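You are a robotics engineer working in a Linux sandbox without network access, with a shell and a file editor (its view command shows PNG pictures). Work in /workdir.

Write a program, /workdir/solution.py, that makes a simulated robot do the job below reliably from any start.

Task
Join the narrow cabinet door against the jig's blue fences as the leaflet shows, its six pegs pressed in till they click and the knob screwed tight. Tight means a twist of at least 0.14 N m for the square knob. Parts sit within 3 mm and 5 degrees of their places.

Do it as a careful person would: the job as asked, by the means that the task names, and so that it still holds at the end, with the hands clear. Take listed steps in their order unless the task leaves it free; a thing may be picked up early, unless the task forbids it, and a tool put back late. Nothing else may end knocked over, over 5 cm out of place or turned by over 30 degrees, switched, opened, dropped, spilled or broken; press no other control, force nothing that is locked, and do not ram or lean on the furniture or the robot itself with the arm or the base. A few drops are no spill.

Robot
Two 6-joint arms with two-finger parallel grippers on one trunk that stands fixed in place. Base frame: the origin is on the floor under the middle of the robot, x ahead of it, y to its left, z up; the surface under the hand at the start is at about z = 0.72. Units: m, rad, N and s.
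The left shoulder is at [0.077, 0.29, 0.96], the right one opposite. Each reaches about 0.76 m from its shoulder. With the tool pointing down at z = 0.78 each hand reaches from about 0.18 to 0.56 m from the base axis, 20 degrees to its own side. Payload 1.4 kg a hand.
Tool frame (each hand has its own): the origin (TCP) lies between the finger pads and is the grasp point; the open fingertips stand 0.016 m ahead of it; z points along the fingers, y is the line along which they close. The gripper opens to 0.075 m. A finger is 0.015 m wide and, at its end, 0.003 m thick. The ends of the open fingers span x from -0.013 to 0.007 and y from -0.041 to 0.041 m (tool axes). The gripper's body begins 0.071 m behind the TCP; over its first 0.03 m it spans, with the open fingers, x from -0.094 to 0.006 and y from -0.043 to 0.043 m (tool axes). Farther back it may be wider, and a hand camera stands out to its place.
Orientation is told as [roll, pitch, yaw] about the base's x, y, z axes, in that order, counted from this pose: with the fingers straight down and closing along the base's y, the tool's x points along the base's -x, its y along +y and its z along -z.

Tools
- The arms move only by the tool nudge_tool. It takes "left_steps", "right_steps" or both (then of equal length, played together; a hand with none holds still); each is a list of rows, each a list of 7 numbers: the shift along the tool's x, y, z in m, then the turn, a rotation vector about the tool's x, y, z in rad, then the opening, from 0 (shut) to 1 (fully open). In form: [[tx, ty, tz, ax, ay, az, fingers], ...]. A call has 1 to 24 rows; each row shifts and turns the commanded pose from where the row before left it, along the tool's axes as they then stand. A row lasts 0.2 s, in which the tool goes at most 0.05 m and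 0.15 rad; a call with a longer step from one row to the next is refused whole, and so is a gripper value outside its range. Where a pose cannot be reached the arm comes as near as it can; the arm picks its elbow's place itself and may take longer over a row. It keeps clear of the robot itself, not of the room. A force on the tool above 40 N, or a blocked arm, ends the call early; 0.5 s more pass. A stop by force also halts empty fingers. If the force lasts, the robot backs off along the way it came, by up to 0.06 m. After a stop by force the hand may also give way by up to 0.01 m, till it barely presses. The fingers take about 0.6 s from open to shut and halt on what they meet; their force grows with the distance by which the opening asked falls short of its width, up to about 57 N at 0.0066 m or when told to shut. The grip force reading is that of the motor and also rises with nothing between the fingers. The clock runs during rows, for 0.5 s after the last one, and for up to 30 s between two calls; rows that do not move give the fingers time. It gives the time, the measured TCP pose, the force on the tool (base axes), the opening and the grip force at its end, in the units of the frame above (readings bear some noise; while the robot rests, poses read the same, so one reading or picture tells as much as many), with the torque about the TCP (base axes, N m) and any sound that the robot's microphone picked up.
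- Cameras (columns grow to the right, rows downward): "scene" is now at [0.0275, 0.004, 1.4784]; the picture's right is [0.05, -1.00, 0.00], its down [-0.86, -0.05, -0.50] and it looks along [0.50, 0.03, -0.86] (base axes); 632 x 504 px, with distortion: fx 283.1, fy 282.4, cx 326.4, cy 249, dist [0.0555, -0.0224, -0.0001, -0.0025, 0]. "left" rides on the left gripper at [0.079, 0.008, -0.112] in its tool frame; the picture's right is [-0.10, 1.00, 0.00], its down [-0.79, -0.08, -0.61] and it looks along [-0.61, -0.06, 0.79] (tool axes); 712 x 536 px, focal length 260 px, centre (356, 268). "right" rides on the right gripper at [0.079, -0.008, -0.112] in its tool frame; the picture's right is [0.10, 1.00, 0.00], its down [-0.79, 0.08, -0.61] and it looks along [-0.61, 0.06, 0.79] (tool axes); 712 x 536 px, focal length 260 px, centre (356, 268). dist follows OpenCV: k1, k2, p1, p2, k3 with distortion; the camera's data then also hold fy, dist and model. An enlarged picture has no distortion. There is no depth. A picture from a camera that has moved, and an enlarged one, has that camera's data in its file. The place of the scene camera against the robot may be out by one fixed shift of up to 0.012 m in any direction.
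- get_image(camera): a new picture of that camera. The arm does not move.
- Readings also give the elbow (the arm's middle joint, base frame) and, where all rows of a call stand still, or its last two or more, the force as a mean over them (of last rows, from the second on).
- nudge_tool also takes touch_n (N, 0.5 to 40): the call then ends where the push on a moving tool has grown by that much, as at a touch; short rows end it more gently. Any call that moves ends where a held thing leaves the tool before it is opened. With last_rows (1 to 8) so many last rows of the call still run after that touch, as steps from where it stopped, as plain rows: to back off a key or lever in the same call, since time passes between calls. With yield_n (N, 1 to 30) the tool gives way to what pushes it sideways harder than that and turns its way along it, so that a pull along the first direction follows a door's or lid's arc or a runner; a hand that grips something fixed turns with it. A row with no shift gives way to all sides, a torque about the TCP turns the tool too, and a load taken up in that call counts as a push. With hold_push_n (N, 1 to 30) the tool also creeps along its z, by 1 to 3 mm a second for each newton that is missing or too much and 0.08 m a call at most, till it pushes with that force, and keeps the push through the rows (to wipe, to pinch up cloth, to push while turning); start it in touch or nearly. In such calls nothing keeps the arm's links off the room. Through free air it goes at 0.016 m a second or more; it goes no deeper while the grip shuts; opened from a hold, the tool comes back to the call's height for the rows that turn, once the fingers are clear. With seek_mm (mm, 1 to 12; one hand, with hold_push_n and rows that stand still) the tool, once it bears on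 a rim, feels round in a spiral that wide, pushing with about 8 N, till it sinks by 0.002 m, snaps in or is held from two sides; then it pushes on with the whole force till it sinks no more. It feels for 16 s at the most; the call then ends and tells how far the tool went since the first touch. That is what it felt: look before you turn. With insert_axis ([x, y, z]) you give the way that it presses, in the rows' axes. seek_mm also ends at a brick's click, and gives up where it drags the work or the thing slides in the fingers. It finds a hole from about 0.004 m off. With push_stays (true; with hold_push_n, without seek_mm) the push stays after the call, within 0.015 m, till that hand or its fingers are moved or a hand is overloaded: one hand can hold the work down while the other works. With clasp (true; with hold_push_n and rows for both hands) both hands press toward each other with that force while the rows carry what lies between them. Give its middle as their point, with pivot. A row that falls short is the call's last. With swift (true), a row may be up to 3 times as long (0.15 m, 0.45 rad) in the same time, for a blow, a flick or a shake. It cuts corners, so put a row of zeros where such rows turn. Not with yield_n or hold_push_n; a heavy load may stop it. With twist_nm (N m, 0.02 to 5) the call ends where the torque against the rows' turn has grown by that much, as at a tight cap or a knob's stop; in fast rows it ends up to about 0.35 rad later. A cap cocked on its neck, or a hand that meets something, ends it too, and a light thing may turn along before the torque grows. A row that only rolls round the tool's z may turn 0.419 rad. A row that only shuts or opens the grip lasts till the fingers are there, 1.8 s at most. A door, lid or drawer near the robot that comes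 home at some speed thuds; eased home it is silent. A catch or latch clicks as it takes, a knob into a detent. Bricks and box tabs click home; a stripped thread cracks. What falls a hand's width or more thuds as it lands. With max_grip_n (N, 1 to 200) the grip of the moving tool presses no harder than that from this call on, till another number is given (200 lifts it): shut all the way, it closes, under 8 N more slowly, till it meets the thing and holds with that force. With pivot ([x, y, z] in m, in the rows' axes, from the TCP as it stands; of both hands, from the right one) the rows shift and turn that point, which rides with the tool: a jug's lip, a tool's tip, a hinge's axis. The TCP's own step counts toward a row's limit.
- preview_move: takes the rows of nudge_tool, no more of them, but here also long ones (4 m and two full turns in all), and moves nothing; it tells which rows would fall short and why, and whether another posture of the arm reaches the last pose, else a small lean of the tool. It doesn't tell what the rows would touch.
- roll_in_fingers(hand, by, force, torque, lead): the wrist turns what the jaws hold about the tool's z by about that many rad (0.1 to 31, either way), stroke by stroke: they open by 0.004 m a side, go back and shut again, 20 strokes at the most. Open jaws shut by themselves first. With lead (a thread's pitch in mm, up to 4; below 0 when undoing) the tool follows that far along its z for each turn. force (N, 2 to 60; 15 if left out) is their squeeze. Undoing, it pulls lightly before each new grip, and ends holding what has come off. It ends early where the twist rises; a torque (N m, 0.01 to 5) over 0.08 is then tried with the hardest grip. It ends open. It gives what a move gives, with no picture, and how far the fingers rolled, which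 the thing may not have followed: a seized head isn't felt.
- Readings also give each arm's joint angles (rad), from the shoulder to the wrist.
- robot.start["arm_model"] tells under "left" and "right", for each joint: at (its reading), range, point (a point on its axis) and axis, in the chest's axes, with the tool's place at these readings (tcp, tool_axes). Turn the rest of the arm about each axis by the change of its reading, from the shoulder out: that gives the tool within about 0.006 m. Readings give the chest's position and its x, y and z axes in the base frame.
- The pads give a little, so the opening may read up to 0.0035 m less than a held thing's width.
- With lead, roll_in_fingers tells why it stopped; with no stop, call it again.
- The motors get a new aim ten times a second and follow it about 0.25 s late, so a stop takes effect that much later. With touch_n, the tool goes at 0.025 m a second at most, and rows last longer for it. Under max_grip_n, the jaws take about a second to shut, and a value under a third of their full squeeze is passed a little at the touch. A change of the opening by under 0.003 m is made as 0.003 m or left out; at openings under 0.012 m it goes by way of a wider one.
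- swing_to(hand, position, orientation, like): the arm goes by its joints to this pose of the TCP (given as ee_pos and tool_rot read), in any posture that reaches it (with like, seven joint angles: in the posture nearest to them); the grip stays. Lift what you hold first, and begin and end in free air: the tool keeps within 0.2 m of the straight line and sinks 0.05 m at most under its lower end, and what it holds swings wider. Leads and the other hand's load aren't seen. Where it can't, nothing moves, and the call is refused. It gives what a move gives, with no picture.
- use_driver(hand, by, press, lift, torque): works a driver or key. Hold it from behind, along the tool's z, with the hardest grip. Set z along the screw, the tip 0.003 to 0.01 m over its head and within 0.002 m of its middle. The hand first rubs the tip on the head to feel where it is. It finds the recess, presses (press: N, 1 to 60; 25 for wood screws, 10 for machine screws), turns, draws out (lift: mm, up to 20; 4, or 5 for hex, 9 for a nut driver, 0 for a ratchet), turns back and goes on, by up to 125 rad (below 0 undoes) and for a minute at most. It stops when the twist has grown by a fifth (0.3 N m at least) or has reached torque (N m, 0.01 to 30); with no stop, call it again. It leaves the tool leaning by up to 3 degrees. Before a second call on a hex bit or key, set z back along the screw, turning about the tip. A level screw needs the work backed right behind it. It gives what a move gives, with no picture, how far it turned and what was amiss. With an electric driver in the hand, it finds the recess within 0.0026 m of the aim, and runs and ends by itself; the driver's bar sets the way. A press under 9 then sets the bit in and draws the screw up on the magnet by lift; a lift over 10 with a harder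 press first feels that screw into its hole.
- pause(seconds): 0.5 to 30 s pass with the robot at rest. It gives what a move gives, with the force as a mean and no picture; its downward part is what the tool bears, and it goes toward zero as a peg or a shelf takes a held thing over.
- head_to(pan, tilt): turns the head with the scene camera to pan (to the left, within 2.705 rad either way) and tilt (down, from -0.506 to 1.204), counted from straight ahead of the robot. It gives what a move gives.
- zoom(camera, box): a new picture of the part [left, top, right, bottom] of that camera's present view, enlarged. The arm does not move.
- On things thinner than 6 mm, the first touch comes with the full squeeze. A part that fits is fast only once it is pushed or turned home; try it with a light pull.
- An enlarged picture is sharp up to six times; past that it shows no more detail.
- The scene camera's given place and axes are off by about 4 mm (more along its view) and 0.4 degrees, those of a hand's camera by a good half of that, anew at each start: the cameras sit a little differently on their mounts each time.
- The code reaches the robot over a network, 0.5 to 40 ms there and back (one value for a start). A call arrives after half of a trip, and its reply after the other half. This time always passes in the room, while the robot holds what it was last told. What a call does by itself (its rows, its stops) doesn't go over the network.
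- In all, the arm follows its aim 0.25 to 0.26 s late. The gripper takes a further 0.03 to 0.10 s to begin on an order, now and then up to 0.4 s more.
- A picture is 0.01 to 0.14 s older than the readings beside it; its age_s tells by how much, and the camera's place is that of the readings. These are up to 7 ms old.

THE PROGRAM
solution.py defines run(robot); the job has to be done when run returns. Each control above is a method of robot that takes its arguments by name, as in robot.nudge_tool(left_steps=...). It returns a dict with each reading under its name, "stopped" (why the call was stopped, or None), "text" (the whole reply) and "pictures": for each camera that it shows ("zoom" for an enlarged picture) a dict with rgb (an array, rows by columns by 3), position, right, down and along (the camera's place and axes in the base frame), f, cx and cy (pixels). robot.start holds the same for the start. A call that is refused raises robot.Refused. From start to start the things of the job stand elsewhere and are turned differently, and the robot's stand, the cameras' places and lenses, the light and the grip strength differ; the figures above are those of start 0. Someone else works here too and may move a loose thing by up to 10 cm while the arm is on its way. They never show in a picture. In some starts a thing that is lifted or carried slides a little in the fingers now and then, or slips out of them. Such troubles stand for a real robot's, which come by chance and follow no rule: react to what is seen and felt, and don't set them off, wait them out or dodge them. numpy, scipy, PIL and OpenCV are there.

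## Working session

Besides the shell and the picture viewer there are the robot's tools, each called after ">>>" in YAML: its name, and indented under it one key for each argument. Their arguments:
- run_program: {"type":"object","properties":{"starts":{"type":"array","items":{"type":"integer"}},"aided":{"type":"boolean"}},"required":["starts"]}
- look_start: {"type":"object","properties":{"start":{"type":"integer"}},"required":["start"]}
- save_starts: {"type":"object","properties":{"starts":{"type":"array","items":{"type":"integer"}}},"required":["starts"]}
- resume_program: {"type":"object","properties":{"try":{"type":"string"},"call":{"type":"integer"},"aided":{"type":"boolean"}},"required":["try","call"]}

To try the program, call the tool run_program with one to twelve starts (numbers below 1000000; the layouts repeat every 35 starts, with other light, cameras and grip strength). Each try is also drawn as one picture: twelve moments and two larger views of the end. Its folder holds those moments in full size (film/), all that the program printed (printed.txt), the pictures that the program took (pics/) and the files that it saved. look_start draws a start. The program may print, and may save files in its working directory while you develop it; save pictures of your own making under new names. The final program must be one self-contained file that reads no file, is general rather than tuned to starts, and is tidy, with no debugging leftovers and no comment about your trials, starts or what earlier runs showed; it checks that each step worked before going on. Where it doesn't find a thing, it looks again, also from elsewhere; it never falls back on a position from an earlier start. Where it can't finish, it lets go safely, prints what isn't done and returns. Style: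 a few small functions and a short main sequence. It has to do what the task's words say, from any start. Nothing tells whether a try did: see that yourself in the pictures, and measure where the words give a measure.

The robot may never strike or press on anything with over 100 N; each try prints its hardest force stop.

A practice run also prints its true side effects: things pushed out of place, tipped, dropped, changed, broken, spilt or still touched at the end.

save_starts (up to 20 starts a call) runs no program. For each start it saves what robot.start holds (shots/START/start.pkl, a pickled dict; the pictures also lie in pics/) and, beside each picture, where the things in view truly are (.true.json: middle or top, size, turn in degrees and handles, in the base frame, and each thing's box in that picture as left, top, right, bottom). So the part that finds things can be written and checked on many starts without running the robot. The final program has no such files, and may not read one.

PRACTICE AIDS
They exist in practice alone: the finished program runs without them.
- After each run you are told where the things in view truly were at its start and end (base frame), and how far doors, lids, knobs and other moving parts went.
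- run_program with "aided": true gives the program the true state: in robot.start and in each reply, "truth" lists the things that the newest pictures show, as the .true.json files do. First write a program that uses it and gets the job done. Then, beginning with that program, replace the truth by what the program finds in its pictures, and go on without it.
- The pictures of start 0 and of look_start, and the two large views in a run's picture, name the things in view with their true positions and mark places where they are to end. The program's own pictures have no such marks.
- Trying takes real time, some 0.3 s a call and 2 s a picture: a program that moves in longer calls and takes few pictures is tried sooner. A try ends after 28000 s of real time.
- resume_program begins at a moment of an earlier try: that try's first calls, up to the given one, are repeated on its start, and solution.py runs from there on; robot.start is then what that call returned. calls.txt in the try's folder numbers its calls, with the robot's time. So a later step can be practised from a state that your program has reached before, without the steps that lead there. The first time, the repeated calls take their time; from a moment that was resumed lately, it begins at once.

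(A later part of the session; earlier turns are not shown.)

```bash
cd /workdir && cat src/30_find.py src/40_arm.py
```

```text
# ---------------------------------------------------------------- finding things with the head camera

REGION = box(0.17, 0.83, -0.6, 0.6, TABLE, TABLE + 0.03)
CELL = 0.0025


def mosaic(tiles):
    """Enlarged pictures from one place, joined into one picture."""
    f = np.mean([tile["f"] for tile in tiles])
    corners = [((0, 0), tile["rgb"].shape[1::-1]) - np.array([tile["cx"], tile["cy"]]) for tile in tiles]
    corners = np.vstack([c * f / tile["f"] for c, tile in zip(corners, tiles)])
    centre, size = -corners.min(0), tuple(int(n) for n in np.ptp(corners, axis=0))
    total, weight = 0, 1e-6
    for tile in tiles:
        scale = f / tile["f"]
        warp = np.c_[scale * np.eye(2), centre - scale * np.array([tile["cx"], tile["cy"]])]
        inner = np.pad(np.ones(np.array(tile["rgb"].shape[:2]) - 6, np.uint8), 3)
        share = cv2.warpAffine(cv2.distanceTransform(inner, cv2.DIST_L1, 3).clip(0, 12), warp, size)[..., None]
        total = total + share * cv2.warpAffine(tile["rgb"], warp, size, flags=cv2.INTER_CUBIC)
        weight = weight + share
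    return Picture({**tiles[0], "rgb": np.uint8(total / weight), "f": f, "cx": centre[0], "cy": centre[1]})


class Overview:
    """A picture of the table from high up, and the search for things in it."""

    def __init__(self, picture, camera, cover):
        self.picture, self.camera, self.cover, self.maps = picture, camera, list(cover), {}
        self.xs, self.ys = (np.arange(REGION[0, k] - 0.03, REGION[-1, k], CELL / 2) for k in (0, 1))

    def open_view(self):
        """Which pixels no cover takes up."""
        mask = np.uint8(self.picture.rgb.any(2))
        for thing in self.cover:
            for solid in thing.shape.solids:
                corners = self.picture.pixels(self.camera, apply(thing.pose, solid))
                cv2.fillConvexPoly(mask, cv2.convexHull(np.int32(corners.clip(-9999, 9999))), 0)
        return cv2.erode(mask, np.ones((5, 5)))

    def edge_map(self, height):
        """Seen from straight above at this height: how near each cell is to an edge, for eight directions."""
        if height not in self.maps:
            points = np.stack(np.broadcast_arrays(self.xs, self.ys[:, None], TABLE + height), -1)
            pixels = self.picture.pixels(self.camera, points).astype(np.float32)
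            dx, dy, facing = gradients(cv2.remap(self.picture.tone, pixels, None, cv2.INTER_LINEAR))
            strength = ((np.hypot(dx, dy) - 0.012) / 0.04).clip(0, 1)
            near = np.array([cv2.blur(cv2.dilate(strength * way, np.ones((3, 3))), (3, 3)) for way in facing])
            near = np.where(cv2.remap(self.open_view, pixels, None, cv2.INTER_NEAREST), near, 0.2)
            self.maps[height] = np.pad(np.uint16(100 * near[:, ::2, ::2]), ((0, 0), (160, 160), (160, 160)))
        return self.maps[height]

    def candidates(self, kind, count):
        """The poses on the table in which the outer edges of the shape's upper faces lie best on edges."""
        shape = SHAPES[kind]
        beside = (shape.points[:, None] + ring(0.0025, 0, corners=4)[:4]) * (1, 1, 0)
        rims = np.all([shape.distance(beside + z * UP) > 0 for z in (0.0095, 0.018)], 0)
        upper = np.maximum(shape.one[:, 2], shape.other[:, 2]) > 0.99
        sides = [np.flatnonzero(upper & rim) for rim in rims.T]
        sides = np.array([side[np.linspace(0, len(side) - 1, 16).astype(int)] for side in sides])
        heights = np.array([0.0125, 0.019, 0.0245])[np.digitize(shape.points[sides, 2], (0.016, 0.022))]
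        rows, columns = len(self.ys[::2]), len(self.xs[::2])
        best, best_yaw = np.zeros((rows, columns)), np.zeros((rows, columns))
        limit = {"jig": 0.2, "knob": np.pi / 4}.get(kind, np.pi / 2)
        for yaw in np.arange(-limit, limit, 0.0035 / shape.radius):
            offsets = np.round(apply(flat(0, 0, 0, yaw), shape.points[sides])[..., :2] / CELL).astype(int) + 160
            facing = facing_of(apply(flat(0, 0, 0, yaw + np.pi / 2), shape.tangents[sides]))
            score = np.prod([sum((self.edge_map(height)[k, j:j + rows, i:i + columns] for (i, j), k, height in zip(*side)), 100)
                             for side in zip(offsets, facing, heights)], 0, float)
            best_yaw[score > best] = yaw
            best = np.maximum(best, score)
        for _ in range(count):
            j, i = np.unravel_index(best.argmax(), best.shape)
            cv2.circle(best, (int(i), int(j)), 7, 0, -1)
            yield flat(self.xs[2 * i], self.ys[2 * j], TABLE, best_yaw[j, i])

    def fit(self, kind, T, root, doubt=FIXED, more_cover=()):
        return Fit([self.picture], self.camera, np.eye(4), doubt, [(Thing(kind, T), root)], [*self.cover, *more_cover])

    def find_jig(self):
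        """Finds the jig and, by its known size, the true height and tilt of the camera."""
        fits = [self.fit("jig", T, sliding(0.008, 0.015), spread(0, 0, 0.008, 0.006, 0.006, 0)).search().refine()
                for T in self.candidates("jig", 4)]
        fit = max(fits, key=lambda fit: fit.matches[0])
        self.camera, self.maps = fit.keep(), {}
        return fit.things[0]

    def find_leaflet(self, jig):
        fits = [self.fit("leaflet", jig.pose @ flat(x, y), sliding(0.025, 0.12)).search().refine()
                for x in (0.07, 0.11, 0.15) for y in (-0.21, -0.16, -0.11)]
        return max(fits, key=lambda fit: fit.matches[0]).kept()

    def find_parts(self, wanted, known):
        """The best matches, as many of each kind as wanted, that overlap neither each other nor known things."""
        options, eye = [], self.camera[:3, 3]
        for kind in set(wanted):
            root = sliding(0.002, 0.002 / SHAPES[kind].radius)
            for T in self.candidates(kind, wanted.count(kind) + len(known) + 7):
                ray = T[:3, 3] + 0.016 * UP - eye
                ground = min(BOARD, ground_under(ray_at(eye, ray, BOARD + 0.016), known))
                T = pose(ray_at(eye, ray, ground + 0.016) - 0.016 * UP, T[:3, :3])
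                options += [self.fit(kind, T @ flat(0, 0, 0, yaw), root).refine().kept()
                            for yaw in ((0, np.pi) if kind == "stile" else (0,))]
        found = []
        for thing in sorted(options, key=lambda t: -t.match * t.shape.radius ** 0.15):
            if thing.kind.endswith("rail") and (thing.kind == "knob rail") != self.has_stud(thing):
                continue
            if (thing.match > 0.5 and [t.kind for t in found].count(thing.kind) < wanted.count(thing.kind)
                    and not any(overlap(thing, other) for other in found + known)):
                found.append(thing)
        return found

    def has_stud(self, rail):
        spots = apply(rail.pose, np.vstack([ring(radius, z) for radius in (0.5, 1.5, 3) for z in (19, 23, 27)]) / 1000)
        pixels = self.picture.pixels(self.camera, spots).astype(np.float32)
        tones = cv2.remap(self.picture.tone, pixels[None], None, cv2.INTER_LINEAR)[0]
        return np.ptp(tones, axis=0).max() > 0.25

    def hue(self):
        """Red over green and green over blue, judged against the grey table."""
        tone = np.log(cv2.GaussianBlur(self.picture.rgb.astype(np.float32), (0, 0), 0.8) + 8)
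        hue = tone[..., :2] - tone[..., 1:]
        return hue - np.median(hue[(norm(hue) < 0.25) & (self.open_view > 0)], 0)

    def table_edge(self, start, outward):
        """Where the grey of the table, or the view of it, ends on the way outward from the start."""
        across = np.cross(UP, outward) * np.linspace(-0.14, 0.14, 40)[:, None]
        line = start + np.outer(np.arange(0, 0.35, 0.002), outward)
        pixels = self.picture.pixels(self.camera, line[:, None] + across).astype(np.float32)
        other = np.where(self.open_view, self.hue.sum(2) > 0.17, 1).astype(np.float32)
        off = cv2.remap(other, pixels, None, cv2.INTER_NEAREST, borderValue=1).mean(1) > 0.8
        return line[np.r_[off[:-1], True].argmax()]

    def walnut(self):
        """How much each pixel has the pegs' colour."""
        hue = self.hue
        return ((hue[..., 0] - 0.7 * np.abs(hue[..., 1] - 0.5 * hue[..., 0]) - 0.04) / 0.13).clip(0, 1) * self.open_view

    def blobs(self, distance):
        """How much each pixel is the middle of a walnut spot as large as a peg's head at this distance."""
        size = 0.007 * self.picture.f / distance
        return size, cv2.GaussianBlur(self.walnut, (0, 0), 0.5 * size) - cv2.GaussianBlur(self.walnut, (0, 0), 1.6 * size)

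    def find_pegs(self, count, known):
        (size, blobs), found = self.blobs(self.camera[2, 3] - TABLE), []
        for _ in range(count + 20):
            row, column = np.unravel_index(blobs.argmax(), blobs.shape)
            if blobs[row, column] < 0.2:
                break
            cv2.circle(blobs, (int(column), int(row)), int(1.8 * size), 0, -1)
            peg = self.peg_at(np.array([column, row]), known)
            if peg.match > 0.66 and all(norm(peg.place - other.place) > 0.011 for other in found + known):
                found.append(peg)
        return sorted(found, key=lambda peg: -peg.match)[:count]

    def peg_near(self, place, known):
        size, blobs = self.blobs(norm(place - self.camera[:3, 3]))
        pixels = np.stack(np.indices(blobs.shape)[::-1], -1)
        blobs = blobs * np.exp(-(norm(pixels - self.picture.pixels(self.camera, place)) / size / 2) ** 2)
        return self.peg_at(pixels[np.unravel_index(blobs.argmax(), blobs.shape)], known)

    def peg_at(self, pixel, known):
        """The peg that best explains the colour and the edges around this pixel."""
        options = map(self.walnut_likeness, peg_poses(self.camera[:3, 3], self.ray(pixel), known))
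        options = [(likeness - 0.25 * (T[2, 2] < 0.9 and T[2, 3] > BOARD + 0.01), T) for likeness, T in options]
        pegs = []
        for likeness, T in sorted(options, key=lambda pair: -pair[0])[:3]:
            pegs.append(self.fit("peg", T, sliding(0.001, 0.1), more_cover=known).refine((4, 3, 2)).kept())
            pegs[-1].match = 0.6 * likeness + 0.4 * pegs[-1].match
        return max(pegs, key=lambda peg: peg.match)

    def ray(self, pixel):
        return self.camera[:3, :3] @ np.r_[(pixel - self.picture.centre) / self.picture.f, 1]

    def walnut_likeness(self, T):
        """How well the outline of a peg near this pose covers the colour, and the pose shifted to fit best."""
        solids = SHAPES["peg"].solids[:1 if T[2, 2] > 0.9 else 2]
        middle = self.picture.pixels(self.camera, T[:3, 3])
        scale = norm(T[:3, 3] - self.camera[:3, 3]) / self.picture.f / 0.0004
        outline = np.zeros((100, 100), np.float32)
        for solid in solids:
            corners = (self.picture.pixels(self.camera, apply(T, solid)) - middle) * scale + 49.5
            cv2.fillConvexPoly(outline, cv2.convexHull(np.int32(corners.round())), 1)
        patch = cv2.warpAffine(self.walnut, np.c_[scale * np.eye(2), 59.5 - scale * middle], (120, 120))
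        _, likeness, _, corner = cv2.minMaxLoc(cv2.matchTemplate(patch, outline, cv2.TM_CCOEFF_NORMED))
        ray = self.ray(middle + (np.array(corner) - 10) / scale)
        return likeness, pose(ray_at(self.camera[:3, 3], ray, T[2, 3]), T[:3, :3])


def ray_at(eye, ray, height):
    return eye + ray * (height - eye[2]) / ray[2]


def ground_under(place, things):
    """The height of the highest surface at this place."""
    line = np.c_[np.tile(place[:2], (40, 1)), TABLE + 0.001 * np.arange(40) + 0.0005]
    inside = np.any([thing.shape.distance(apply(inverse(thing.pose), line)) < 0 for thing in things], 0)
    return line[inside, 2].max(initial=TABLE - 0.0005) + 0.0005


def peg_poses(eye, ray, known):
    """How a peg that is seen along this ray may rest: lying, on its head, or in a hole of the holder."""
    ground = ground_under(ray_at(eye, ray, TABLE + 0.007), known)
    ground = ground_under(ray_at(eye, ray, ground + 0.007), known)
    for yaw in np.arange(24) * 15 * DEG:
        yield flat(*ray_at(eye, ray, ground + 0.007), yaw) @ pose(axes=turn((0, -np.pi / 2, 0)))
    yield pose(ray_at(eye, ray, ground + 0.005), FINGERS_DOWN)
    for thing in known:
        for hole in apply(thing.pose, thing.shape.holes):
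            if norm(ray_at(eye, ray, hole[2] + 0.005) - hole - 0.005 * UP) < 0.009:
                yield pose(hole + 0.005 * UP)


def overlap(one, other):
    inner = [apply(inverse(b.pose) @ a.pose, a.shape.skin * 0.85 + a.shape.skin.mean(0) * 0.15) for a, b in ((one, other), (other, one))]
    return min(other.shape.distance(inner[0]).min(), one.shape.distance(inner[1]).min()) < -0.001

# ---------------------------------------------------------------- an arm, and how it differs from its readings

JOINTS = [0, 1, 3, 4, 5, 6]
USUAL_ERRORS = np.r_[[0] * 6, 0, 1, 11, 15, [0] * 8, 2.2, 1.3, 0.4, 0.2, 1.2, 0.6, [0] * 6] / 1000
ERROR_SIZES = np.r_[[40] * 6, 4, 4, 8, 8, 9, 9, 9, 15, 15, 1, 1, 1, [0.6] * 6, 1, 1, 1, 3, 3, 3] / 1000
PLAY = 0.0023
FRICTION_LAG = np.array([1.0, 5.5, 5.0, 8.0, 8.0, 8.0]) / 1000
READING_NOISE = np.r_[[0.0003] * 3, [0.001] * 3]


def read_pose(reply, side):
    return pose(reply[side + "_ee_pos"], Rotation.from_euler("xyz", reply[side + "_tool_rot"]).as_matrix() @ FINGERS_DOWN)


def straight(*corners):
    """Poses close together on straight lines through the corners."""
    poses = [corners[0]]
    for corner in corners[1:]:
        leg = twist_to(poses[-1], corner)
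        count = int(max(norm(leg[:3]) / 0.008, norm(leg[3:]) / 0.05)) + 2
        poses += list(twisted(poses[-1], np.outer(np.arange(1, count + 1) / count, leg)))
    return np.array(poses)


class Linkage:
    """The arm's joints, with a Kalman filter on its errors.

    The errors are: six joint offsets, four sags under gravity, the base's shift and tilt, the tool's shift, six
    backlashes, and a twist that holds only near the present pose.  `taut` tells which way each backlash is taken up.
    """

    def __init__(self, start, side):
        model = start["arm_model"][side]
        self.zero, self.limits = np.array(model["at"])[JOINTS], np.array(model["range"])[JOINTS].T + [[0.03], [-0.03]]
        self.limits[0, 2] = 0.36
        self.pivots = np.array(model["point"])[JOINTS] + start["chest position"]
        self.axes = np.array(model["axis"])[JOINTS]
        self.axes /= norm(self.axes)[:, None]
        self.tool = pose(np.add(model["tcp"], start["chest position"]),
                         Rotation.from_matrix(np.transpose(model["tool_axes"])).as_matrix())
        self.errors, self.covariance, self.taut = USUAL_ERRORS, np.diag(ERROR_SIZES ** 2), np.zeros(6)

    def chain(self, q):
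        """The tool's pose as it would be read, its twist for each joint, and the joints' places."""
        T, pivots, axes = pose(np.zeros((*q.shape[:-1], 3))), [], []
        for k, (pivot, axis) in enumerate(zip(self.pivots, self.axes)):
            pivots.append(T[..., :3, :3] @ pivot + T[..., :3, 3])
            axes.append(T[..., :3, :3] @ axis)
            R = turn((q[..., k, None] - self.zero[k]) * axis)
            T = T @ pose(pivot - R @ pivot, R)
        T, pivots, axes = T @ self.tool, np.stack(pivots, -2), np.stack(axes, -2)
        return T, np.concatenate([np.cross(axes, T[..., None, :3, 3] - pivots), axes], -1).swapaxes(-1, -2), pivots

    def gravity(self, q):
        """Roughly the torques that the links' weights put on the four middle joints."""
        T, twists, pivots = self.chain(q)
        centres = [(pivots[..., k, :] + pivots[..., k + 1, :]) / 2 for k in (1, 2, 3)]
        centres += [pivots[..., 5, :], (T @ (-0.044, 0, -0.09, 1))[..., :3]]
        weights = 9.81 * np.array([1.3, 1.0, 0.45, 0.4, 0.6])
        return np.stack([sum(w * (np.cross(UP, c - pivots[..., j, :]) * twists[..., 3:, j]).sum(-1)
                             for c, w in zip(centres[j - 1:], weights[j - 1:])) for j in range(1, 5)], -1)

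    def true(self, q):
        """The tool's true pose at these readings, and its twists for each error."""
        torques = self.gravity(q)
        bent = q + self.errors[:6]
        bent[..., 1:5] += self.errors[6:10] * torques
        T, twists, _ = self.chain(bent)
        slope = np.zeros((*q.shape[:-1], 6, len(self.errors)))
        slope[..., :6], slope[..., 6:10] = twists, twists[..., 1:5] * torques[..., None, :]
        slope[..., :5, 10:15], slope[..., :3, 15:18] = np.eye(5), T[..., :3, :3]
        slope[..., 18:24], slope[..., 24:] = -twists * self.taut, np.eye(6)
        for k in (0, 1):
            slope[..., :3, 13 + k] = np.cross(np.eye(3)[k], T[..., :3, 3] - self.pivots[0])
        return twisted(T, slope[..., 10:] @ self.errors[10:]), slope

    def solve(self, targets, seed=None, rounds=18):
        """The readings that bring the tool to the targets, and by how much (m) they miss."""
        if seed is None:
            wrist = targets[..., :3, 3] - 0.19 * targets[..., :3, 2] - self.pivots[0]
            seed = np.zeros((*targets.shape[:-2], 6)) + (0, 0.6, 1.6, 0.6, 1.57, 0)
            seed[..., 0] = self.axes[0, 2] * np.arctan2(wrist[..., 1], wrist[..., 0])
        q, scale = np.zeros((*targets.shape[:-2], 6)) + seed, np.r_[1, 1, 1, 0.15, 0.15, 0.15]
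        for _ in range(rounds):
            T, slope = self.true(q)
            miss, twists = twist_to(T, targets) * scale, slope[..., :6] * scale[:, None]
            if norm(miss).max() < 2e-5:
                break
            pull = np.einsum("...ij,...i->...j", twists, miss)
            free = ~((q <= self.limits[0]) & (pull < 0) | (q >= self.limits[1]) & (pull > 0))
            twists = twists * free[..., None, :]
            damping = (2e-5 + 0.2 * norm(miss) ** 2 / (norm(miss) + 0.01))[..., None, None] * np.eye(6)
            step = np.linalg.solve(twists.swapaxes(-1, -2) @ twists + damping, (pull * free)[..., None])[..., 0]
            q = (q + step).clip(*self.limits)
        return q, norm(miss)

    def forget_local(self, travel):
        kept = np.r_[np.ones(24), np.full(6, np.exp(-travel / 0.15))]
        self.errors = self.errors * kept
        self.covariance = self.covariance * np.outer(kept, kept) + np.diag((1 - kept ** 2) * ERROR_SIZES ** 2)

    def doubt(self, q):
        slope = self.true(q)[1]
        return np.linalg.cholesky(slope @ self.covariance @ slope.T + np.diag(READING_NOISE ** 2))

    def learn(self, q, fit):
        """Takes in what a fit that began with doubt(q) has found out about the tool's pose."""
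        gain = self.covariance @ self.true(q)[1].T @ np.linalg.inv(fit.roots[0]).T
        self.errors = self.errors + gain @ fit.guess[:6]
        self.covariance = self.covariance - gain @ (np.eye(6) - np.linalg.inv(fit.information)[:6, :6]) @ gain.T


class Arm(Linkage):
    def __init__(self, robot, side):
        super().__init__(robot.start, side)
        self.robot, self.side, self.sign = robot, side, 1 if side == "left" else -1
        self.q, self.opening, self.held, self.hold = self.zero, 0.075, None, None
        self.parking = pose((0.15, 0.55 * self.sign, 1.02), tool_axes(0.9 * self.sign, 0))
        self.view = Picture(robot.start["pictures"][side])
        self.note(robot.start)
        self.command = self.read
        self.mount = inverse(self.read) @ self.view.told

    def note(self, reply):
        self.reply, self.read = reply, read_pose(reply, self.side)
        self.width, self.force = reply[self.side + "_width"], np.array(reply[self.side + "_ft_force"])
        q = self.readings_for(self.read, np.array(reply[self.side + "_joint angles"])[JOINTS])
        self.forget_local(0.25 * norm(q - self.q))
        self.q, self.taut = q, (self.taut + (q - self.q) / PLAY).clip(-1, 1)

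    def readings_for(self, T, q, damping=1e-3):
        for _ in range(2):
            there, twists, _ = self.chain(q)
            q = q + np.linalg.solve(twists.T @ twists + damping * np.eye(6), twists.T @ twist_to(there, T))
        return q

    @property
    def pose(self):
        return self.true(self.q)[0]

    def send(self, commands, **options):
        """Plays poses, as the robot would read them, row by row; tells whether all were played."""
        self.stopped = None
        for first in range(0, len(commands), 24):
            poses = np.array([self.command, *commands[first:first + 24]])
            steps = twist_to(np.eye(4), inverse(poses[:-1]) @ poses[1:])
            rows = [[*step, float(self.opening / 0.075)] for step in steps.tolist()]
            self.note(self.robot.nudge_tool(**{self.side + "_steps": rows}, **options))
            self.command = poses[-1]
            if self.reply["stopped"]:
                self.stopped = self.reply
                self.swing(self.read)
                return False
        return True

    def play(self, commands, pace, **options):
        """Goes through these joint commands, easing in and out."""
        poses = np.array([self.command, *self.chain(np.array(commands))[0]])
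        legs = twist_to(poses[:-1], poses[1:])
        time = np.r_[0, np.cumsum(np.maximum(norm(legs[:, :3]) / 0.046, norm(legs[:, 3:]) / 0.138) / pace + 1e-9)]
        count = int(np.ceil(time[-1] + 1.2))
        speeds = np.minimum(np.minimum(np.arange(count) + 0.6, np.arange(count)[::-1] * 0.5 + 0.25), 1)
        at = np.interp(np.cumsum(speeds) / speeds.sum() * time[-1], time, np.arange(len(time)))
        leg = at.astype(int).clip(0, len(legs) - 1)
        poses = twisted(poses[leg], legs[leg] * (at - leg)[:, None])
        return self.send([*poses, poses[-1]], **options)

    @property
    def lead(self):
        """How far each joint's command is ahead of its reading."""
        return self.readings_for(self.command, self.q, 1e-7) - self.q

    def follow(self, path, pace, **options):
        """Goes through these joint readings, with each joint's command ahead by its friction and backlash."""
        lead, taut, commands = self.lead, self.taut, []
        for q, step in zip(path, np.diff([self.q, *path], axis=0)):
            lead, taut = (lead + 6 * step).clip(-FRICTION_LAG, FRICTION_LAG), (taut + step / PLAY).clip(-1, 1)
            commands.append(q + lead + (taut - self.taut) * self.errors[18:24])
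        arrived = self.play(commands, pace, **options)
        if arrived:
            self.taut = taut
        return arrived

    def move(self, *targets, pace=0.4, **options):
        """Straight lines of the tool through the targets."""
        path, miss = self.solve(straight(self.pose, *targets)[1:], self.q)
        if miss.max() > 0.006:
            raise Trouble("the way is out of reach")
        return self.follow(path, pace, **options)

    def shift(self, by, stride=0.003, **options):
        """A small move by the three big joints alone, which stick and slip less than those of the wrist."""
        slope, count = self.true(self.q)[1][:3, :3], int(norm(by) / stride) + 1
        step = np.r_[np.linalg.solve(slope.T @ slope + 2e-4 * np.eye(3), slope.T @ by), 0, 0, 0]
        way = np.sign(step) * (np.abs(step) > 0.0005)
        start = self.q + way * FRICTION_LAG + np.abs(way) * (way - self.taut) * self.errors[18:24]
        before = self.pose
        arrived = self.send(self.chain(start + np.outer(np.r_[1:count + 1, count] / count, step))[0], **options)
        debug("shift", self, by, before, step)
        return arrived

    def miss(self, target, point=(0, 0, 0)):
        """The way from a point that rides on the tool to where it is with the tool at the target."""
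        return apply(target, point) - apply(self.pose, point)

    def settle(self, target, point=(0, 0, 0), tolerance=0.0006, tries=4):
        """Small corrections till the point is in its place; the height matters less."""
        if norm(twist_to(self.pose, target)[3:]) > 0.025:
            self.move(target, pace=0.2)
        for _ in range(tries):
            if norm(self.miss(target, point) * (1, 1, 0.5)) > tolerance:
                self.shift(self.miss(target, point))

    def grip(self, opening, **options):
        self.opening = min(opening, 0.075)
        self.send([self.command] * 2, **options)

    def swing(self, T):
        """Goes by the robot's own way to a pose as it is read, which also renews the record of the command."""
        self.note(self.robot.swing_to(
            hand=self.side, position=T[:3, 3].tolist(), like=np.insert(self.q, 2, 0).tolist(),
            orientation=Rotation.from_matrix(T[:3, :3] @ FINGERS_DOWN).as_euler("xyz").tolist()))
        self.command = T

    def picture(self, points=None, margin=0.02):
        """A picture of the hand's camera, enlarged around the points if there are any."""
        if points is None:
            return Picture(self.robot.get_image(camera=self.side)["pictures"][self.side])
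        view, camera = self.view, self.pose @ self.mount
        pixels = view.pixels(camera, points).clip(0, view.size)
        half = np.ptp(pixels, axis=0) / 2 + margin * view.f / norm(points.mean(0) - camera[:3, 3])
        half = view.size / 2 * np.clip((2 * half / view.size).max(), 1 / 6, 1)
        middle = ((pixels.min(0) + pixels.max(0)) / 2).clip(half, view.size - half)
        return Picture(self.robot.zoom(camera=self.side, box=np.r_[middle - half, middle + half].tolist())["pictures"]["zoom"])

    def find_mount(self):
        """The open fingertips show how the camera sits on the hand."""
        picture = self.picture(apply(self.pose, OPEN_TIPS.points), 0.008)
        fit = Fit([picture], self.mount, np.eye(4), spread(*[0.0025] * 3, *[0.004] * 3),
                  [(Thing("tips", np.eye(4), OPEN_TIPS), FIXED)]).search().refine()
        if fit.matches[0] > 0.8:
            self.mount = fit.keep()
        return fit.matches[0] > 0.8
```

```bash
cd /workdir && cat src/50_bench.py src/60_carry.py
```

```text
# ---------------------------------------------------------------- the bench and what lies on it

PARTS = ["stile", "stile", "rail", "rail", "knob rail", "panel", "panel", "knob", "holder"] + ["peg"] * 6
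TIP_SIDES = [(5.5, 16), (-5.2, 15), (-23.2, -6), (-70, -61), (6, -61), (6, -6)]


def finger_points():
    """Points on the edges of the finger on the +y side when shut, with the room that each needs."""
    corners = np.array([(x, np.interp(-z, (-16, 6, 61), (3.2, 6, 26)), z) for x, z in TIP_SIDES])
    shares = [np.linspace(0, 1, n, endpoint=False)[:, None] for n in (4, 8, 6, 1, 6, 8)]
    outer = np.vstack([a + (b - a) * share for a, b, share in zip(corners, np.roll(corners, -1, 0), shares)])
    points = np.vstack([outer, outer * (1, 0, 1)]) / 1000
    return points, np.interp(-points[:, 2], (0, 0.05), (0.0, 0.003))


FINGER_POINTS, FINGER_ROOM = finger_points()
BODY_POINTS = np.array([(x, y, z) for x in (-94, -60, -25, 6) for y in np.linspace(-43, 43, 7) for z in (-71, -101)]) / 1000
STALK_POINTS = np.array([(79, 0, -114), (60, 0, -119), (40, 0, -124), (20, 0, -129), (-44, 0, -140), (-44, 0, -190)]) / 1000
STALK_ROOM = [0.017, 0.01, 0.01, 0.01, 0.045, 0.055]


def hand_points(opening):
    finger = FINGER_POINTS + (0, opening / 2, 0)
    return (np.vstack([finger, finger * (1, -1, 1), BODY_POINTS, STALK_POINTS]),
            np.r_[FINGER_ROOM, FINGER_ROOM, np.full(len(BODY_POINTS), 0.003), STALK_ROOM])


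def clearance(poses, points, room, things):
    """For each pose, the least gap between the points that ride on it and the things; up to 3 cm."""
    gaps = np.full(len(poses), 0.03)
    for thing in things:
        relative = inverse(thing.pose) @ poses
        near = np.flatnonzero(thing.shape.distance(relative[:, :3, 3]) < norm(points).max() + 0.06)
        spots = apply(relative[near], points)
        rooms = np.broadcast_to(room, spots.shape[:2])
        low, high = thing.shape.bounds
        rows, columns = np.nonzero(np.maximum(low - spots, spots - high).max(-1) - rooms < 0.03)
        np.minimum.at(gaps, near[rows], thing.shape.distance(spots[rows, columns]) - rooms[rows, columns])
    return gaps


def block(kind, *bounds):
    return Thing(kind, np.eye(4), Shape([box(*np.multiply(bounds, 1000))], step=500))


class Bench:
    """What is known about the table, the things on it and the arms."""

    def __init__(self, robot):
        self.robot, self.arms = robot, [Arm(robot, "left"), Arm(robot, "right")]
        self.loose, self.joined, self.active = [], [], None
        for arm in self.arms:
            arm.swing(arm.parking)
        robot.head_to(pan=0.0, tilt=1.04)
        picture = self.head_picture()
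        view = Overview(picture, picture.told, [TRUNK])
        self.jig = view.find_jig()
        if self.jig.match < 0.6:
            raise Trouble("the jig is not in sight")
        self.leaflet, self.head = view.find_leaflet(self.jig), view.camera
        self.left = view.table_edge(apply(self.jig.pose, (-0.05, 0.05, 0)), (0, 1, 0))[1]
        self.furnish()
        self.find_loose(Overview(picture, self.head, [TRUNK, self.leaflet]))
        self.front = min(apply(thing.pose, thing.shape.skin)[:, 0].min() for thing in self.things)

    def furnish(self):
        self.table = block("table", -1, 2, -2, 2, 0, TABLE)
        self.furniture = [self.leaflet, block("chest", self.jig.place[0] - 0.14, 2, self.left, 2, 0, TABLE + 0.125),
                          block("trunk", -1, 0.15, -0.42, 0.42, 0.86, 0.94)]

    @property
    def things(self):
        """All that stands on the table."""
        return [thing for thing in (self.jig, *self.joined, *self.loose) if all(thing is not arm.held for arm in self.arms)]

    def head_picture(self):
        whole = Picture(self.robot.get_image(camera="scene")["pictures"]["scene"])
        tiles = []
        for xs, ys in itertools.product(((0.17, 0.45), (0.45, 0.83)), ((-0.6, -0.19), (-0.19, 0.19), (0.19, 0.6))):
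            pixels = whole.pixels(whole.told, box(*xs, *ys, TABLE, TABLE))
            middle = (pixels.min(0) + pixels.max(0)) / 2
            half = whole.size / 2 * ((np.ptp(pixels, axis=0) + 8) / whole.size).max()
            tiles.append(self.robot.zoom(camera="scene", box=np.r_[middle - half, middle + half].tolist())["pictures"]["zoom"])
        return mosaic(tiles)

    def missing(self):
        return list((Counter(PARTS) - Counter(thing.kind for thing in self.joined + self.loose)).elements())

    def find_loose(self, view):
        missing = self.missing()
        self.loose += view.find_parts([kind for kind in missing if kind != "peg"], self.things)
        self.loose += view.find_pegs(missing.count("peg"), self.things)

    def survey(self):
        """Forgets where the loose things were and looks for them anew."""
        self.use(None)
        self.loose = []
        self.find_loose(Overview(self.head_picture(), self.head, [TRUNK, self.leaflet]))

    def use(self, arm):
        """Only one arm at a time is over the table."""
        if self.active not in (None, arm):
            other, here = self.active, self.active.pose
            other.follow(other.solve(straight(here, shifted(here, UP * max(0.0, TABLE + 0.16 - here[2, 3]))), other.q)[0], 0.8)
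            other.swing(other.parking)
        self.active = arm

    def gaps(self, tools, opening, ignore=(), held=None, hold=None):
        """How far the hand, and what it holds, stays from everything at each of these poses."""
        obstacles = [thing for thing in self.things + self.furniture if all(thing is not other for other in (held, *ignore))]
        gaps = clearance(tools, *hand_points(opening), obstacles + [self.table])
        if held is not None:
            gaps = np.minimum(gaps, clearance(tools, apply(inverse(hold), held.shape.skin), 0.0, obstacles + [self.table]))
        return gaps

    def travel(self, arm, target):
        """Lifts the hand just enough to pass over everything, and brings it to the target."""
        self.use(arm)
        here, best = arm.pose, (0.0, None)
        if arm.solve(target)[1] > 0.003:
            raise Trouble("the place is out of reach")
        for lift in (0.0, 0.015, 0.03, 0.05, 0.08, 0.12, 0.18):
            ends = [shifted(T, UP * max(0.0, min(here[2, 3], target[2, 3]) + lift - T[2, 3])) for T in (here, target)]
            up, down = arm.solve(straight(here, ends[0]), arm.q)[0], arm.solve(straight(ends[1], target))[0]
            across = np.linspace(up[-1], down[0], int(np.abs(down[0] - up[-1]).max() / 0.025) + 2)
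            tools = arm.true(across)[0]
            tools[:, 2, 3] = np.maximum(tools[:, 2, 3], np.linspace(tools[0, 2, 3], tools[-1, 2, 3], len(tools)))
            path = np.vstack([up, arm.solve(tools, across, 5)[0], down])
            tools = arm.true(path)[0]
            gaps = self.gaps(tools, max(arm.opening, arm.width), held=arm.held, hold=arm.hold)
            gap = gaps[len(up):-len(down)].min()
            legs_free = gaps[:len(up)].min() > min(0, gaps[0]) - 0.002 and gaps[-len(down):].min() > 0
            if legs_free and gap > best[0] and np.abs(np.diff(path, axis=0)).max() < 0.3:
                best = gap, path
            if best[0] > 0.012:
                break
        if best[0] < 0.002:
            raise Trouble("there is no free way")
        if not arm.follow(best[1], 0.6 if arm.held else 0.9):
            raise Trouble("the hand was stopped on its way")

    def look(self, arm, focus=None, root=FIXED, close=None):
        """Fits the things in the hand's picture, and in one enlarged around the close points; the arm learns from it.

        Tells how well the focus matched.
        """
        self.picture = arm.picture()
        pictures = [self.picture] + ([] if close is None else [arm.picture(close, 0.012)])
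        tool, loose = arm.pose, [(focus, root)] if focus else []
        for thing in self.things:
            seen = self.picture.within(self.picture.pixels(tool @ arm.mount, apply(thing.pose, thing.shape.points))).mean()
            size = thing.shape.radius * self.picture.f / norm(thing.place - tool[:3, 3])
            if thing is not focus and seen > 0.05 and size > 20:
                loose.append((thing, FIXED))
        cover = [self.leaflet, *gripper_things(tool, arm.width)]
        if arm.held:
            arm.held.pose = tool @ inverse(arm.hold)
            cover.append(arm.held)
        rough = Fit(pictures, tool, arm.mount, arm.doubt(arm.q), loose, cover).search()
        loose = [(thing, root if thing in (focus, self.jig) else self.looseness(thing)) for thing, root in loose]
        fit = Fit(pictures, tool, arm.mount, arm.doubt(arm.q), loose, cover)
        fit.guess[:len(rough.guess)] = rough.guess
        fit.refine()
        debug("look", fit, arm, focus)
        if fit.overall < 0.45:
            return 0.0
        arm.learn(arm.q, fit)
        if focus and fit.matches[0] > 0.45:
            focus.pose = fit.poses()[1]
        return fit.matches[0] if focus else fit.overall

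    def looseness(self, thing):
        shift = 0.0005 if thing in self.joined else 0.001
        return sliding(shift, min(0.03, 0.6 * shift / thing.shape.radius))

    def calibrate(self, arm):
        """A few looks at the jig from different sides teach the arm its errors."""
        middle = apply(self.jig.pose, (-0.11, -0.165 + 0.04 * arm.sign, 0))
        ahead = np.arctan2(*(middle - arm.pivots[0])[1::-1])
        views = [((-0.05, 0, 0.17), 0, 12), ((-0.02, 0.05, 0.11), -0.7, 25), ((-0.05, -0.05, 0.1), 0.7, 15),
                 ((-0.03, 0, 0.08), 0, 30)]
        mounted, good = False, 0
        for offset, yaw, tilt in views * 2:
            targets = np.array([pose(middle + offset, tool_axes(ahead + yaw, (tilt + more) * DEG)) for more in range(0, 31, 5)])
            self.travel(arm, targets[(strain(self, arm, targets, 0.075, []) + 0.2 * np.arange(len(targets))).argmin()])
            mounted = mounted or arm.find_mount()
            good += self.look(arm) > 0.6
            if mounted and good == len(views):
                return
        raise Trouble(f"the {arm.side} camera does not match what it sees")

# ---------------------------------------------------------------- picking up and putting down

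HOVER = 0.035
SQUEEZE = 35
LYING = pose((0, 0, 0.007), turn((0, -np.pi / 2, 0)))
TILTS = np.r_[-40, -37, -33, -28, -20:41:10, 45, 50, 54] * DEG
Grip = namedtuple("Grip", "hold width opening cost")


@functools.cache
def pinch(tilt, depth):
    """A point of the pad near its tip and this high above its lowest corner, from the tool's origin."""
    axes = tool_axes(0, tilt)
    corners = np.array([(x, 0, z) for x, z in TIP_SIDES]) @ axes.T / 1000
    level = corners[:, 2].min() + depth
    back, front = sorted((a + (b - a) * (level - a[2]) / (b[2] - a[2]) for a, b in zip(corners, np.roll(corners, 1, 0))
                          if (a[2] < level) != (b[2] < level)), key=lambda end: end @ axes[:, 2])
    return front + (back - front) * min(0.5, 0.007 / norm(back - front))


def hand_at(point, yaw, tilt, depth):
    return pose(point - turn((0, 0, yaw)) @ pinch(tilt, depth), tool_axes(yaw, tilt))


def grip_spots(thing):
    """Where the fingers may meet the thing: point, the way they point, its width, the pads' depth, and a cost."""
    half, quarter = np.pi, np.pi / 2
    if thing.kind == "peg" and abs(thing.pose[2, 2]) > 0.7:
        return [(thing.place + 0.0005 * UP, k * 15 * DEG, 0.014, 0.004, 0) for k in range(24)]
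    if thing.kind == "peg":
        along = np.arctan2(-thing.pose[1, 2], -thing.pose[0, 2])
        return [(apply(thing.pose, (0, 0, 0.001)), along + k * 15 * DEG, 0.014, 0.0056, 0) for k in (0, 12)] + [
            (apply(thing.pose, (0, 0, -0.006)), along + k * quarter, 0.022, 0.0056, 12) for k in (1, 3)] + [
            (thing.place, along + k * 15 * DEG, 0.018, 0.0056, 15 + abs(wrap(k, 12))) for k in range(24) if 0 < abs(wrap(k, 12)) < 5]
    spots = {"stile": [((0, y, 0.01), quarter, 0.042, 0.007, abs(y) * 40) for y in (0, -0.025, 0.025)],
             "panel": [((0, y, 0.01), quarter, 0.058, 0.0075, abs(y) * 30) for y in (0, -0.02, 0.02)],
             "knob": [((0, 0, 0.021), yaw, 0.03, 0.007, 0) for yaw in (0, quarter)]}.get(
        thing.kind, [((0, 0, 0.01), 0, 0.04, 0.007, 0)])
    return [(apply(thing.pose, point), heading(thing.pose) + yaw + flip + skew * DEG, width + abs(skew) / 2000, depth,
             cost + (skew != 0) * 15 + abs(skew) / 5)
            for point, yaw, width, depth, cost in spots for flip in (0, half)
            for skew in ((0,) if thing.kind in ("stile", "panel") else (0, -15, 15, -30, 30))]


def grips_of(thing):
    back, play = inverse(thing.pose), 0.007 if thing.kind == "peg" else 0.011
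    return [Grip(back @ hand_at(point, yaw, tilt, depth), width, width + play, cost + (tilt - 0.3) ** 2 / 2)
            for point, yaw, width, depth, cost in grip_spots(thing) for tilt in TILTS]


def strain(bench, arm, tools, opening, ignore):
    """A cost for having the hand at each of these poses: endless out of reach or in collision."""
    costs = np.full(len(tools), np.inf)
    wrists = apply(tools, [(-0.044, 0, -0.19)])[:, 0]
    some = np.flatnonzero((norm(wrists - arm.pivots[0]) < 0.64) & (tools[:, 2, 2] < -0.4))
    if len(some):
        q, miss = arm.solve(tools[some])
        some, q = some[miss < 3e-4], q[miss < 3e-4]
    if len(some):
        miss = arm.solve(shifted(tools[some], (HOVER + 0.01) * UP), q, 6)[1]
        some, q = some[miss < 3e-4], q[miss < 3e-4]
    if len(some):
        slack = np.minimum(q - arm.limits[0], arm.limits[1] - q)
        gaps = bench.gaps(tools[some], opening, ignore)
        costs[some] = np.where(gaps > 0, 4 * np.exp(-slack / 0.12).sum(1) + 12 * np.exp(-gaps.clip(0) / 0.001), np.inf)
    return costs


def strains(bench, arm, thing, grips, places):
    """The strain of each grip (rows) with the thing at each place (columns)."""
    costs = np.full((len(grips), len(places)), np.inf)
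    for opening in {grip.opening for grip in grips}:
        rows = [k for k, grip in enumerate(grips) if grip.opening == opening]
        tools = places[None] @ np.array([grips[k].hold for k in rows])[:, None]
        costs[rows] = strain(bench, arm, tools.reshape(-1, 4, 4), opening, [thing]).reshape(len(rows), -1)
    return costs


def as_peg_hold(hold):
    """The hold on a peg, turned about the peg so that it lies with the fingers level and from above."""
    hold = flat(0, 0, 0, np.pi / 2 - np.arctan2(hold[1, 1], hold[0, 1])) @ hold
    return hold if hold[0, 2] < 0 else flat(0, 0, 0, np.pi) @ hold


class Route:
    """Ways to bring a thing of some kind to one of the goals, if need be by putting it down and taking it anew."""

    def __init__(self, bench, kind, goals, goal_costs=0.0):
        self.bench, self.kind, self.goals, self.goal_costs = bench, kind, np.array(goals), goal_costs

    def to_goals(self, arm, thing, grips):
        costs = np.full((len(grips), len(self.goals)), np.inf)
        exact = [k for k, grip in enumerate(grips) if grip.cost < 10]
        costs[exact] = strains(self.bench, arm, thing, [grips[k] for k in exact], self.goals)
        return costs + self.goal_costs

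    def stops(self, thing):
        """Free places in front of the jig, and for each what it costs to go on from there."""
        bench, rest = self.bench, LYING if self.kind == "peg" else np.eye(4)
        spots = itertools.product(np.arange(max(bench.front + 0.02, 0.25), bench.jig.place[0] - 0.03, 0.04),
                                  np.arange(-0.2, min(0.21, bench.left - 0.08), 0.05))
        period = {"peg": 2 * np.pi, "stile": 2 * np.pi, "knob": np.pi / 2}.get(self.kind, np.pi)
        others = [other for other in bench.things if other is not thing]
        places = np.array([flat(x, y, TABLE, yaw) @ rest for x, y in spots for yaw in np.arange(0, 2 * np.pi, np.pi / 6)])
        places = places[clearance(places, thing.shape.skin, 0.0, others + bench.furniture) > 0.018]
        model = Thing(self.kind, flat(0, 0, TABLE) @ rest)
        grips, onward = grips_of(model), np.full(len(places), np.inf)
        for arm in bench.arms:
            costs = self.to_goals(arm, thing, grips).min(1) + [grip.cost for grip in grips]
            best = [k for k in np.argsort(costs)[:8] if costs[k] < np.inf]
            if best:
                there = strains(bench, arm, thing, [grips[k] for k in best], places) + costs[best, None]
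                onward = np.minimum(onward, there.min(0))
        return places, np.minimum(onward, 100 + 50 * norm(places[:, :2, 3] - (0.33, 0)))

    def first_grip(self):
        """The arm, thing and grip that begin the easiest way."""
        options = []
        for thing, arm in itertools.product(self.bench.loose, self.bench.arms):
            if thing.kind == self.kind:
                grips = grips_of(thing)
                costs = strains(self.bench, arm, thing, grips, thing.pose[None])[:, 0] + [grip.cost for grip in grips]
                best = [k for k in np.argsort(costs)[:40] if costs[k] < np.inf]
                grips = [self.as_held(grips[k]) for k in best], [grips[k] for k in best]
                if best:
                    options.append((arm, thing, *grips, costs[best], self.to_goals(arm, thing, grips[0]).min(1)))
        if not options:
            raise Trouble(f"no {self.kind} is in reach")
        if min((costs + onward).min() for *_, costs, onward in options) > 18:
            places, onward = self.stops(options[0][1])
            places, onward = places[np.argsort(onward)[:120]], np.sort(onward)[:120]
            for arm, thing, held, _, _, direct in options:
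                by_stop = (strains(self.bench, arm, thing, held[:12], places) + onward).min(1) + 10
                direct[:12] = np.minimum(direct[:12], by_stop)
        arm, thing, _, grips, costs, onward = min(options, key=lambda o: (o[4] + o[5].clip(max=999)).min())
        debug("plan", self.kind, arm.side, (costs + onward.clip(max=999)).min(), costs[(costs + onward.clip(max=999)).argmin()])
        return arm, thing, grips[(costs + onward.clip(max=999)).argmin()]

    def as_held(self, grip):
        standing = self.kind == "peg" and grip.cost < 10
        return grip._replace(hold=as_peg_hold(grip.hold)) if standing else grip

    def fetch(self):
        """Gives the arm that then holds such a thing, and the goal that it reaches best."""
        for _ in range(6):
            arm, thing, grip = self.first_grip()
            if not pick(self.bench, arm, thing, grip):
                continue
            held = [grip._replace(hold=arm.hold)]
            costs = self.to_goals(arm, thing, held)[0]
            if costs.min() < 18:
                return arm, self.goals[costs.argmin()]
            places, onward = self.stops(thing)
            onward = onward + strains(self.bench, arm, thing, held, places)[0]
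            if costs.min() < onward.min() + 10:
                return arm, self.goals[costs.argmin()]
            put_down(self.bench, arm, places[onward.argmin()] if onward.min() < np.inf else arm.origin)
        raise Trouble(f"the {self.kind} could not be brought into reach")


def lower(arm, target, point=(0, 0, 0)):
    """Straight down towards the target, up to a halt just above it."""
    above = shifted(target, 0.005 * UP)
    if not arm.move(above, pace=0.3, touch_n=16):
        raise Trouble("the hand met something on its way down")
    arm.settle(above, point, 0.0008, 2)


def pick(bench, arm, thing, grip):
    """Takes the thing and lifts it; tells False if a close look shows that it lies otherwise than planned."""
    planned = thing.pose @ grip.hold
    arm.opening = min(0.075, grip.opening + 0.016)
    bench.travel(arm, shifted(planned, (HOVER + 0.01) * UP))
    if thing.kind == "peg":
        find_peg_again(bench, arm, thing)
    else:
        find_again(bench, arm, thing)
    target = thing.pose @ grip.hold
    change = twist_to(planned, target)
    if norm(change[:3]) > 0.008 or norm(change[3:]) > 0.25:
        return False
    gaps = [bench.gaps(target[None], grip.opening + extra, [thing])[0] for extra in (0, 0.005, 0.01)]
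    arm.opening = min(0.075, grip.opening + 0.005 * (np.array(gaps[1:]) > min(gaps[0], 0.002) - 1e-4).sum())
    arm.move(shifted(target, 0.025 * UP))
    lower(arm, shifted(target, 0.007 * UP) if thing.kind == "peg" else target)
    if thing.kind == "peg":
        bench.look(arm, thing, sliding(0.001, 0.05 * (abs(thing.pose[2, 2]) < 0.7)), apply(thing.pose, thing.shape.points))
        target = thing.pose @ grip.hold
    arm.shift(arm.miss(target), touch_n=12)
    arm.settle(target, tolerance=0.0007, tries=2)
    debug("grasp", arm, thing, target)
    arm.grip(0.0, max_grip_n=SQUEEZE)
    arm.held, arm.hold, arm.origin = thing, inverse(thing.pose) @ arm.pose, thing.pose
    if thing.kind == "peg" and grip.cost < 10:
        arm.hold = as_peg_hold(arm.hold)
    arm.hold = arm.hold @ pose((0, inverse(arm.hold)[1, 3] - inverse(grip.hold)[1, 3], 0))
    arm.move(shifted(arm.pose, HOVER * UP))
    check_hold(arm)
    return True


def find_again(bench, arm, thing):
    if bench.look(arm, thing, sliding(0.003, 0.0025 / thing.shape.radius)) < 0.45:
        raise Trouble(f"the {thing.kind} is not where it was")


def find_peg_again(bench, arm, peg):
    bench.look(arm)
    view = Overview(bench.picture, arm.pose @ arm.mount, gripper_things(arm.pose, arm.width))
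    seen = view.peg_near(peg.place, [thing for thing in bench.things if thing is not peg])
    debug("peg", view, peg, seen)
    if seen.match < 0.6:
        raise Trouble("the peg is not where it was")
    if abs(seen.pose[2, 2]) > 0.7 and seen.pose[2, 2] * peg.pose[2, 2] > 0.7:
        seen.pose = pose(seen.place, peg.pose[:3, :3])
    peg.pose = seen.pose


def check_hold(arm):
    """Sees how the thing sits in the fingers."""
    thing = arm.held
    if arm.width < 0.003:
        arm.held = None
        raise Trouble(f"the {thing.kind} is not in the fingers")
    thing.pose = inverse(arm.hold)
    picture = arm.picture(apply(arm.pose @ thing.pose, thing.shape.points), 0.006)
    fingers = gripper_things(np.eye(4), arm.width)
    loose = 0.001 / thing.shape.radius
    for scale in (1, 4):
        root = spread(0.001, 0.0005, 0.001, 0.3 * loose, max(0.025, loose), max(0.015, 0.3 * loose)) * scale
        fit = Fit([picture], np.eye(4), arm.mount, FIXED, [(thing, root)], fingers).search().refine()
        debug("hold", fit, arm, thing)
        if fit.matches[0] > 0.55:
            arm.hold = inverse(fit.poses()[1])
            return


def put_down(bench, arm, goal):
    thing = arm.held
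    bench.travel(arm, shifted(goal @ arm.hold, (HOVER - 0.01) * UP))
    check_hold(arm)
    bench.look(arm)
    target, middle = goal @ arm.hold, inverse(arm.hold)[:3, 3]
    lower(arm, target, middle)
    arm.shift(arm.miss(target, middle) - 0.0005 * UP, touch_n=10)
    debug("put", arm, thing, goal)
    thing.pose = shifted(goal, -arm.miss(target, middle) * (1, 1, 0))
    let_go(arm)


def let_go(arm):
    arm.grip(arm.width + 0.008)
    arm.held = None
    arm.move(shifted(arm.pose, HOVER * UP))
```

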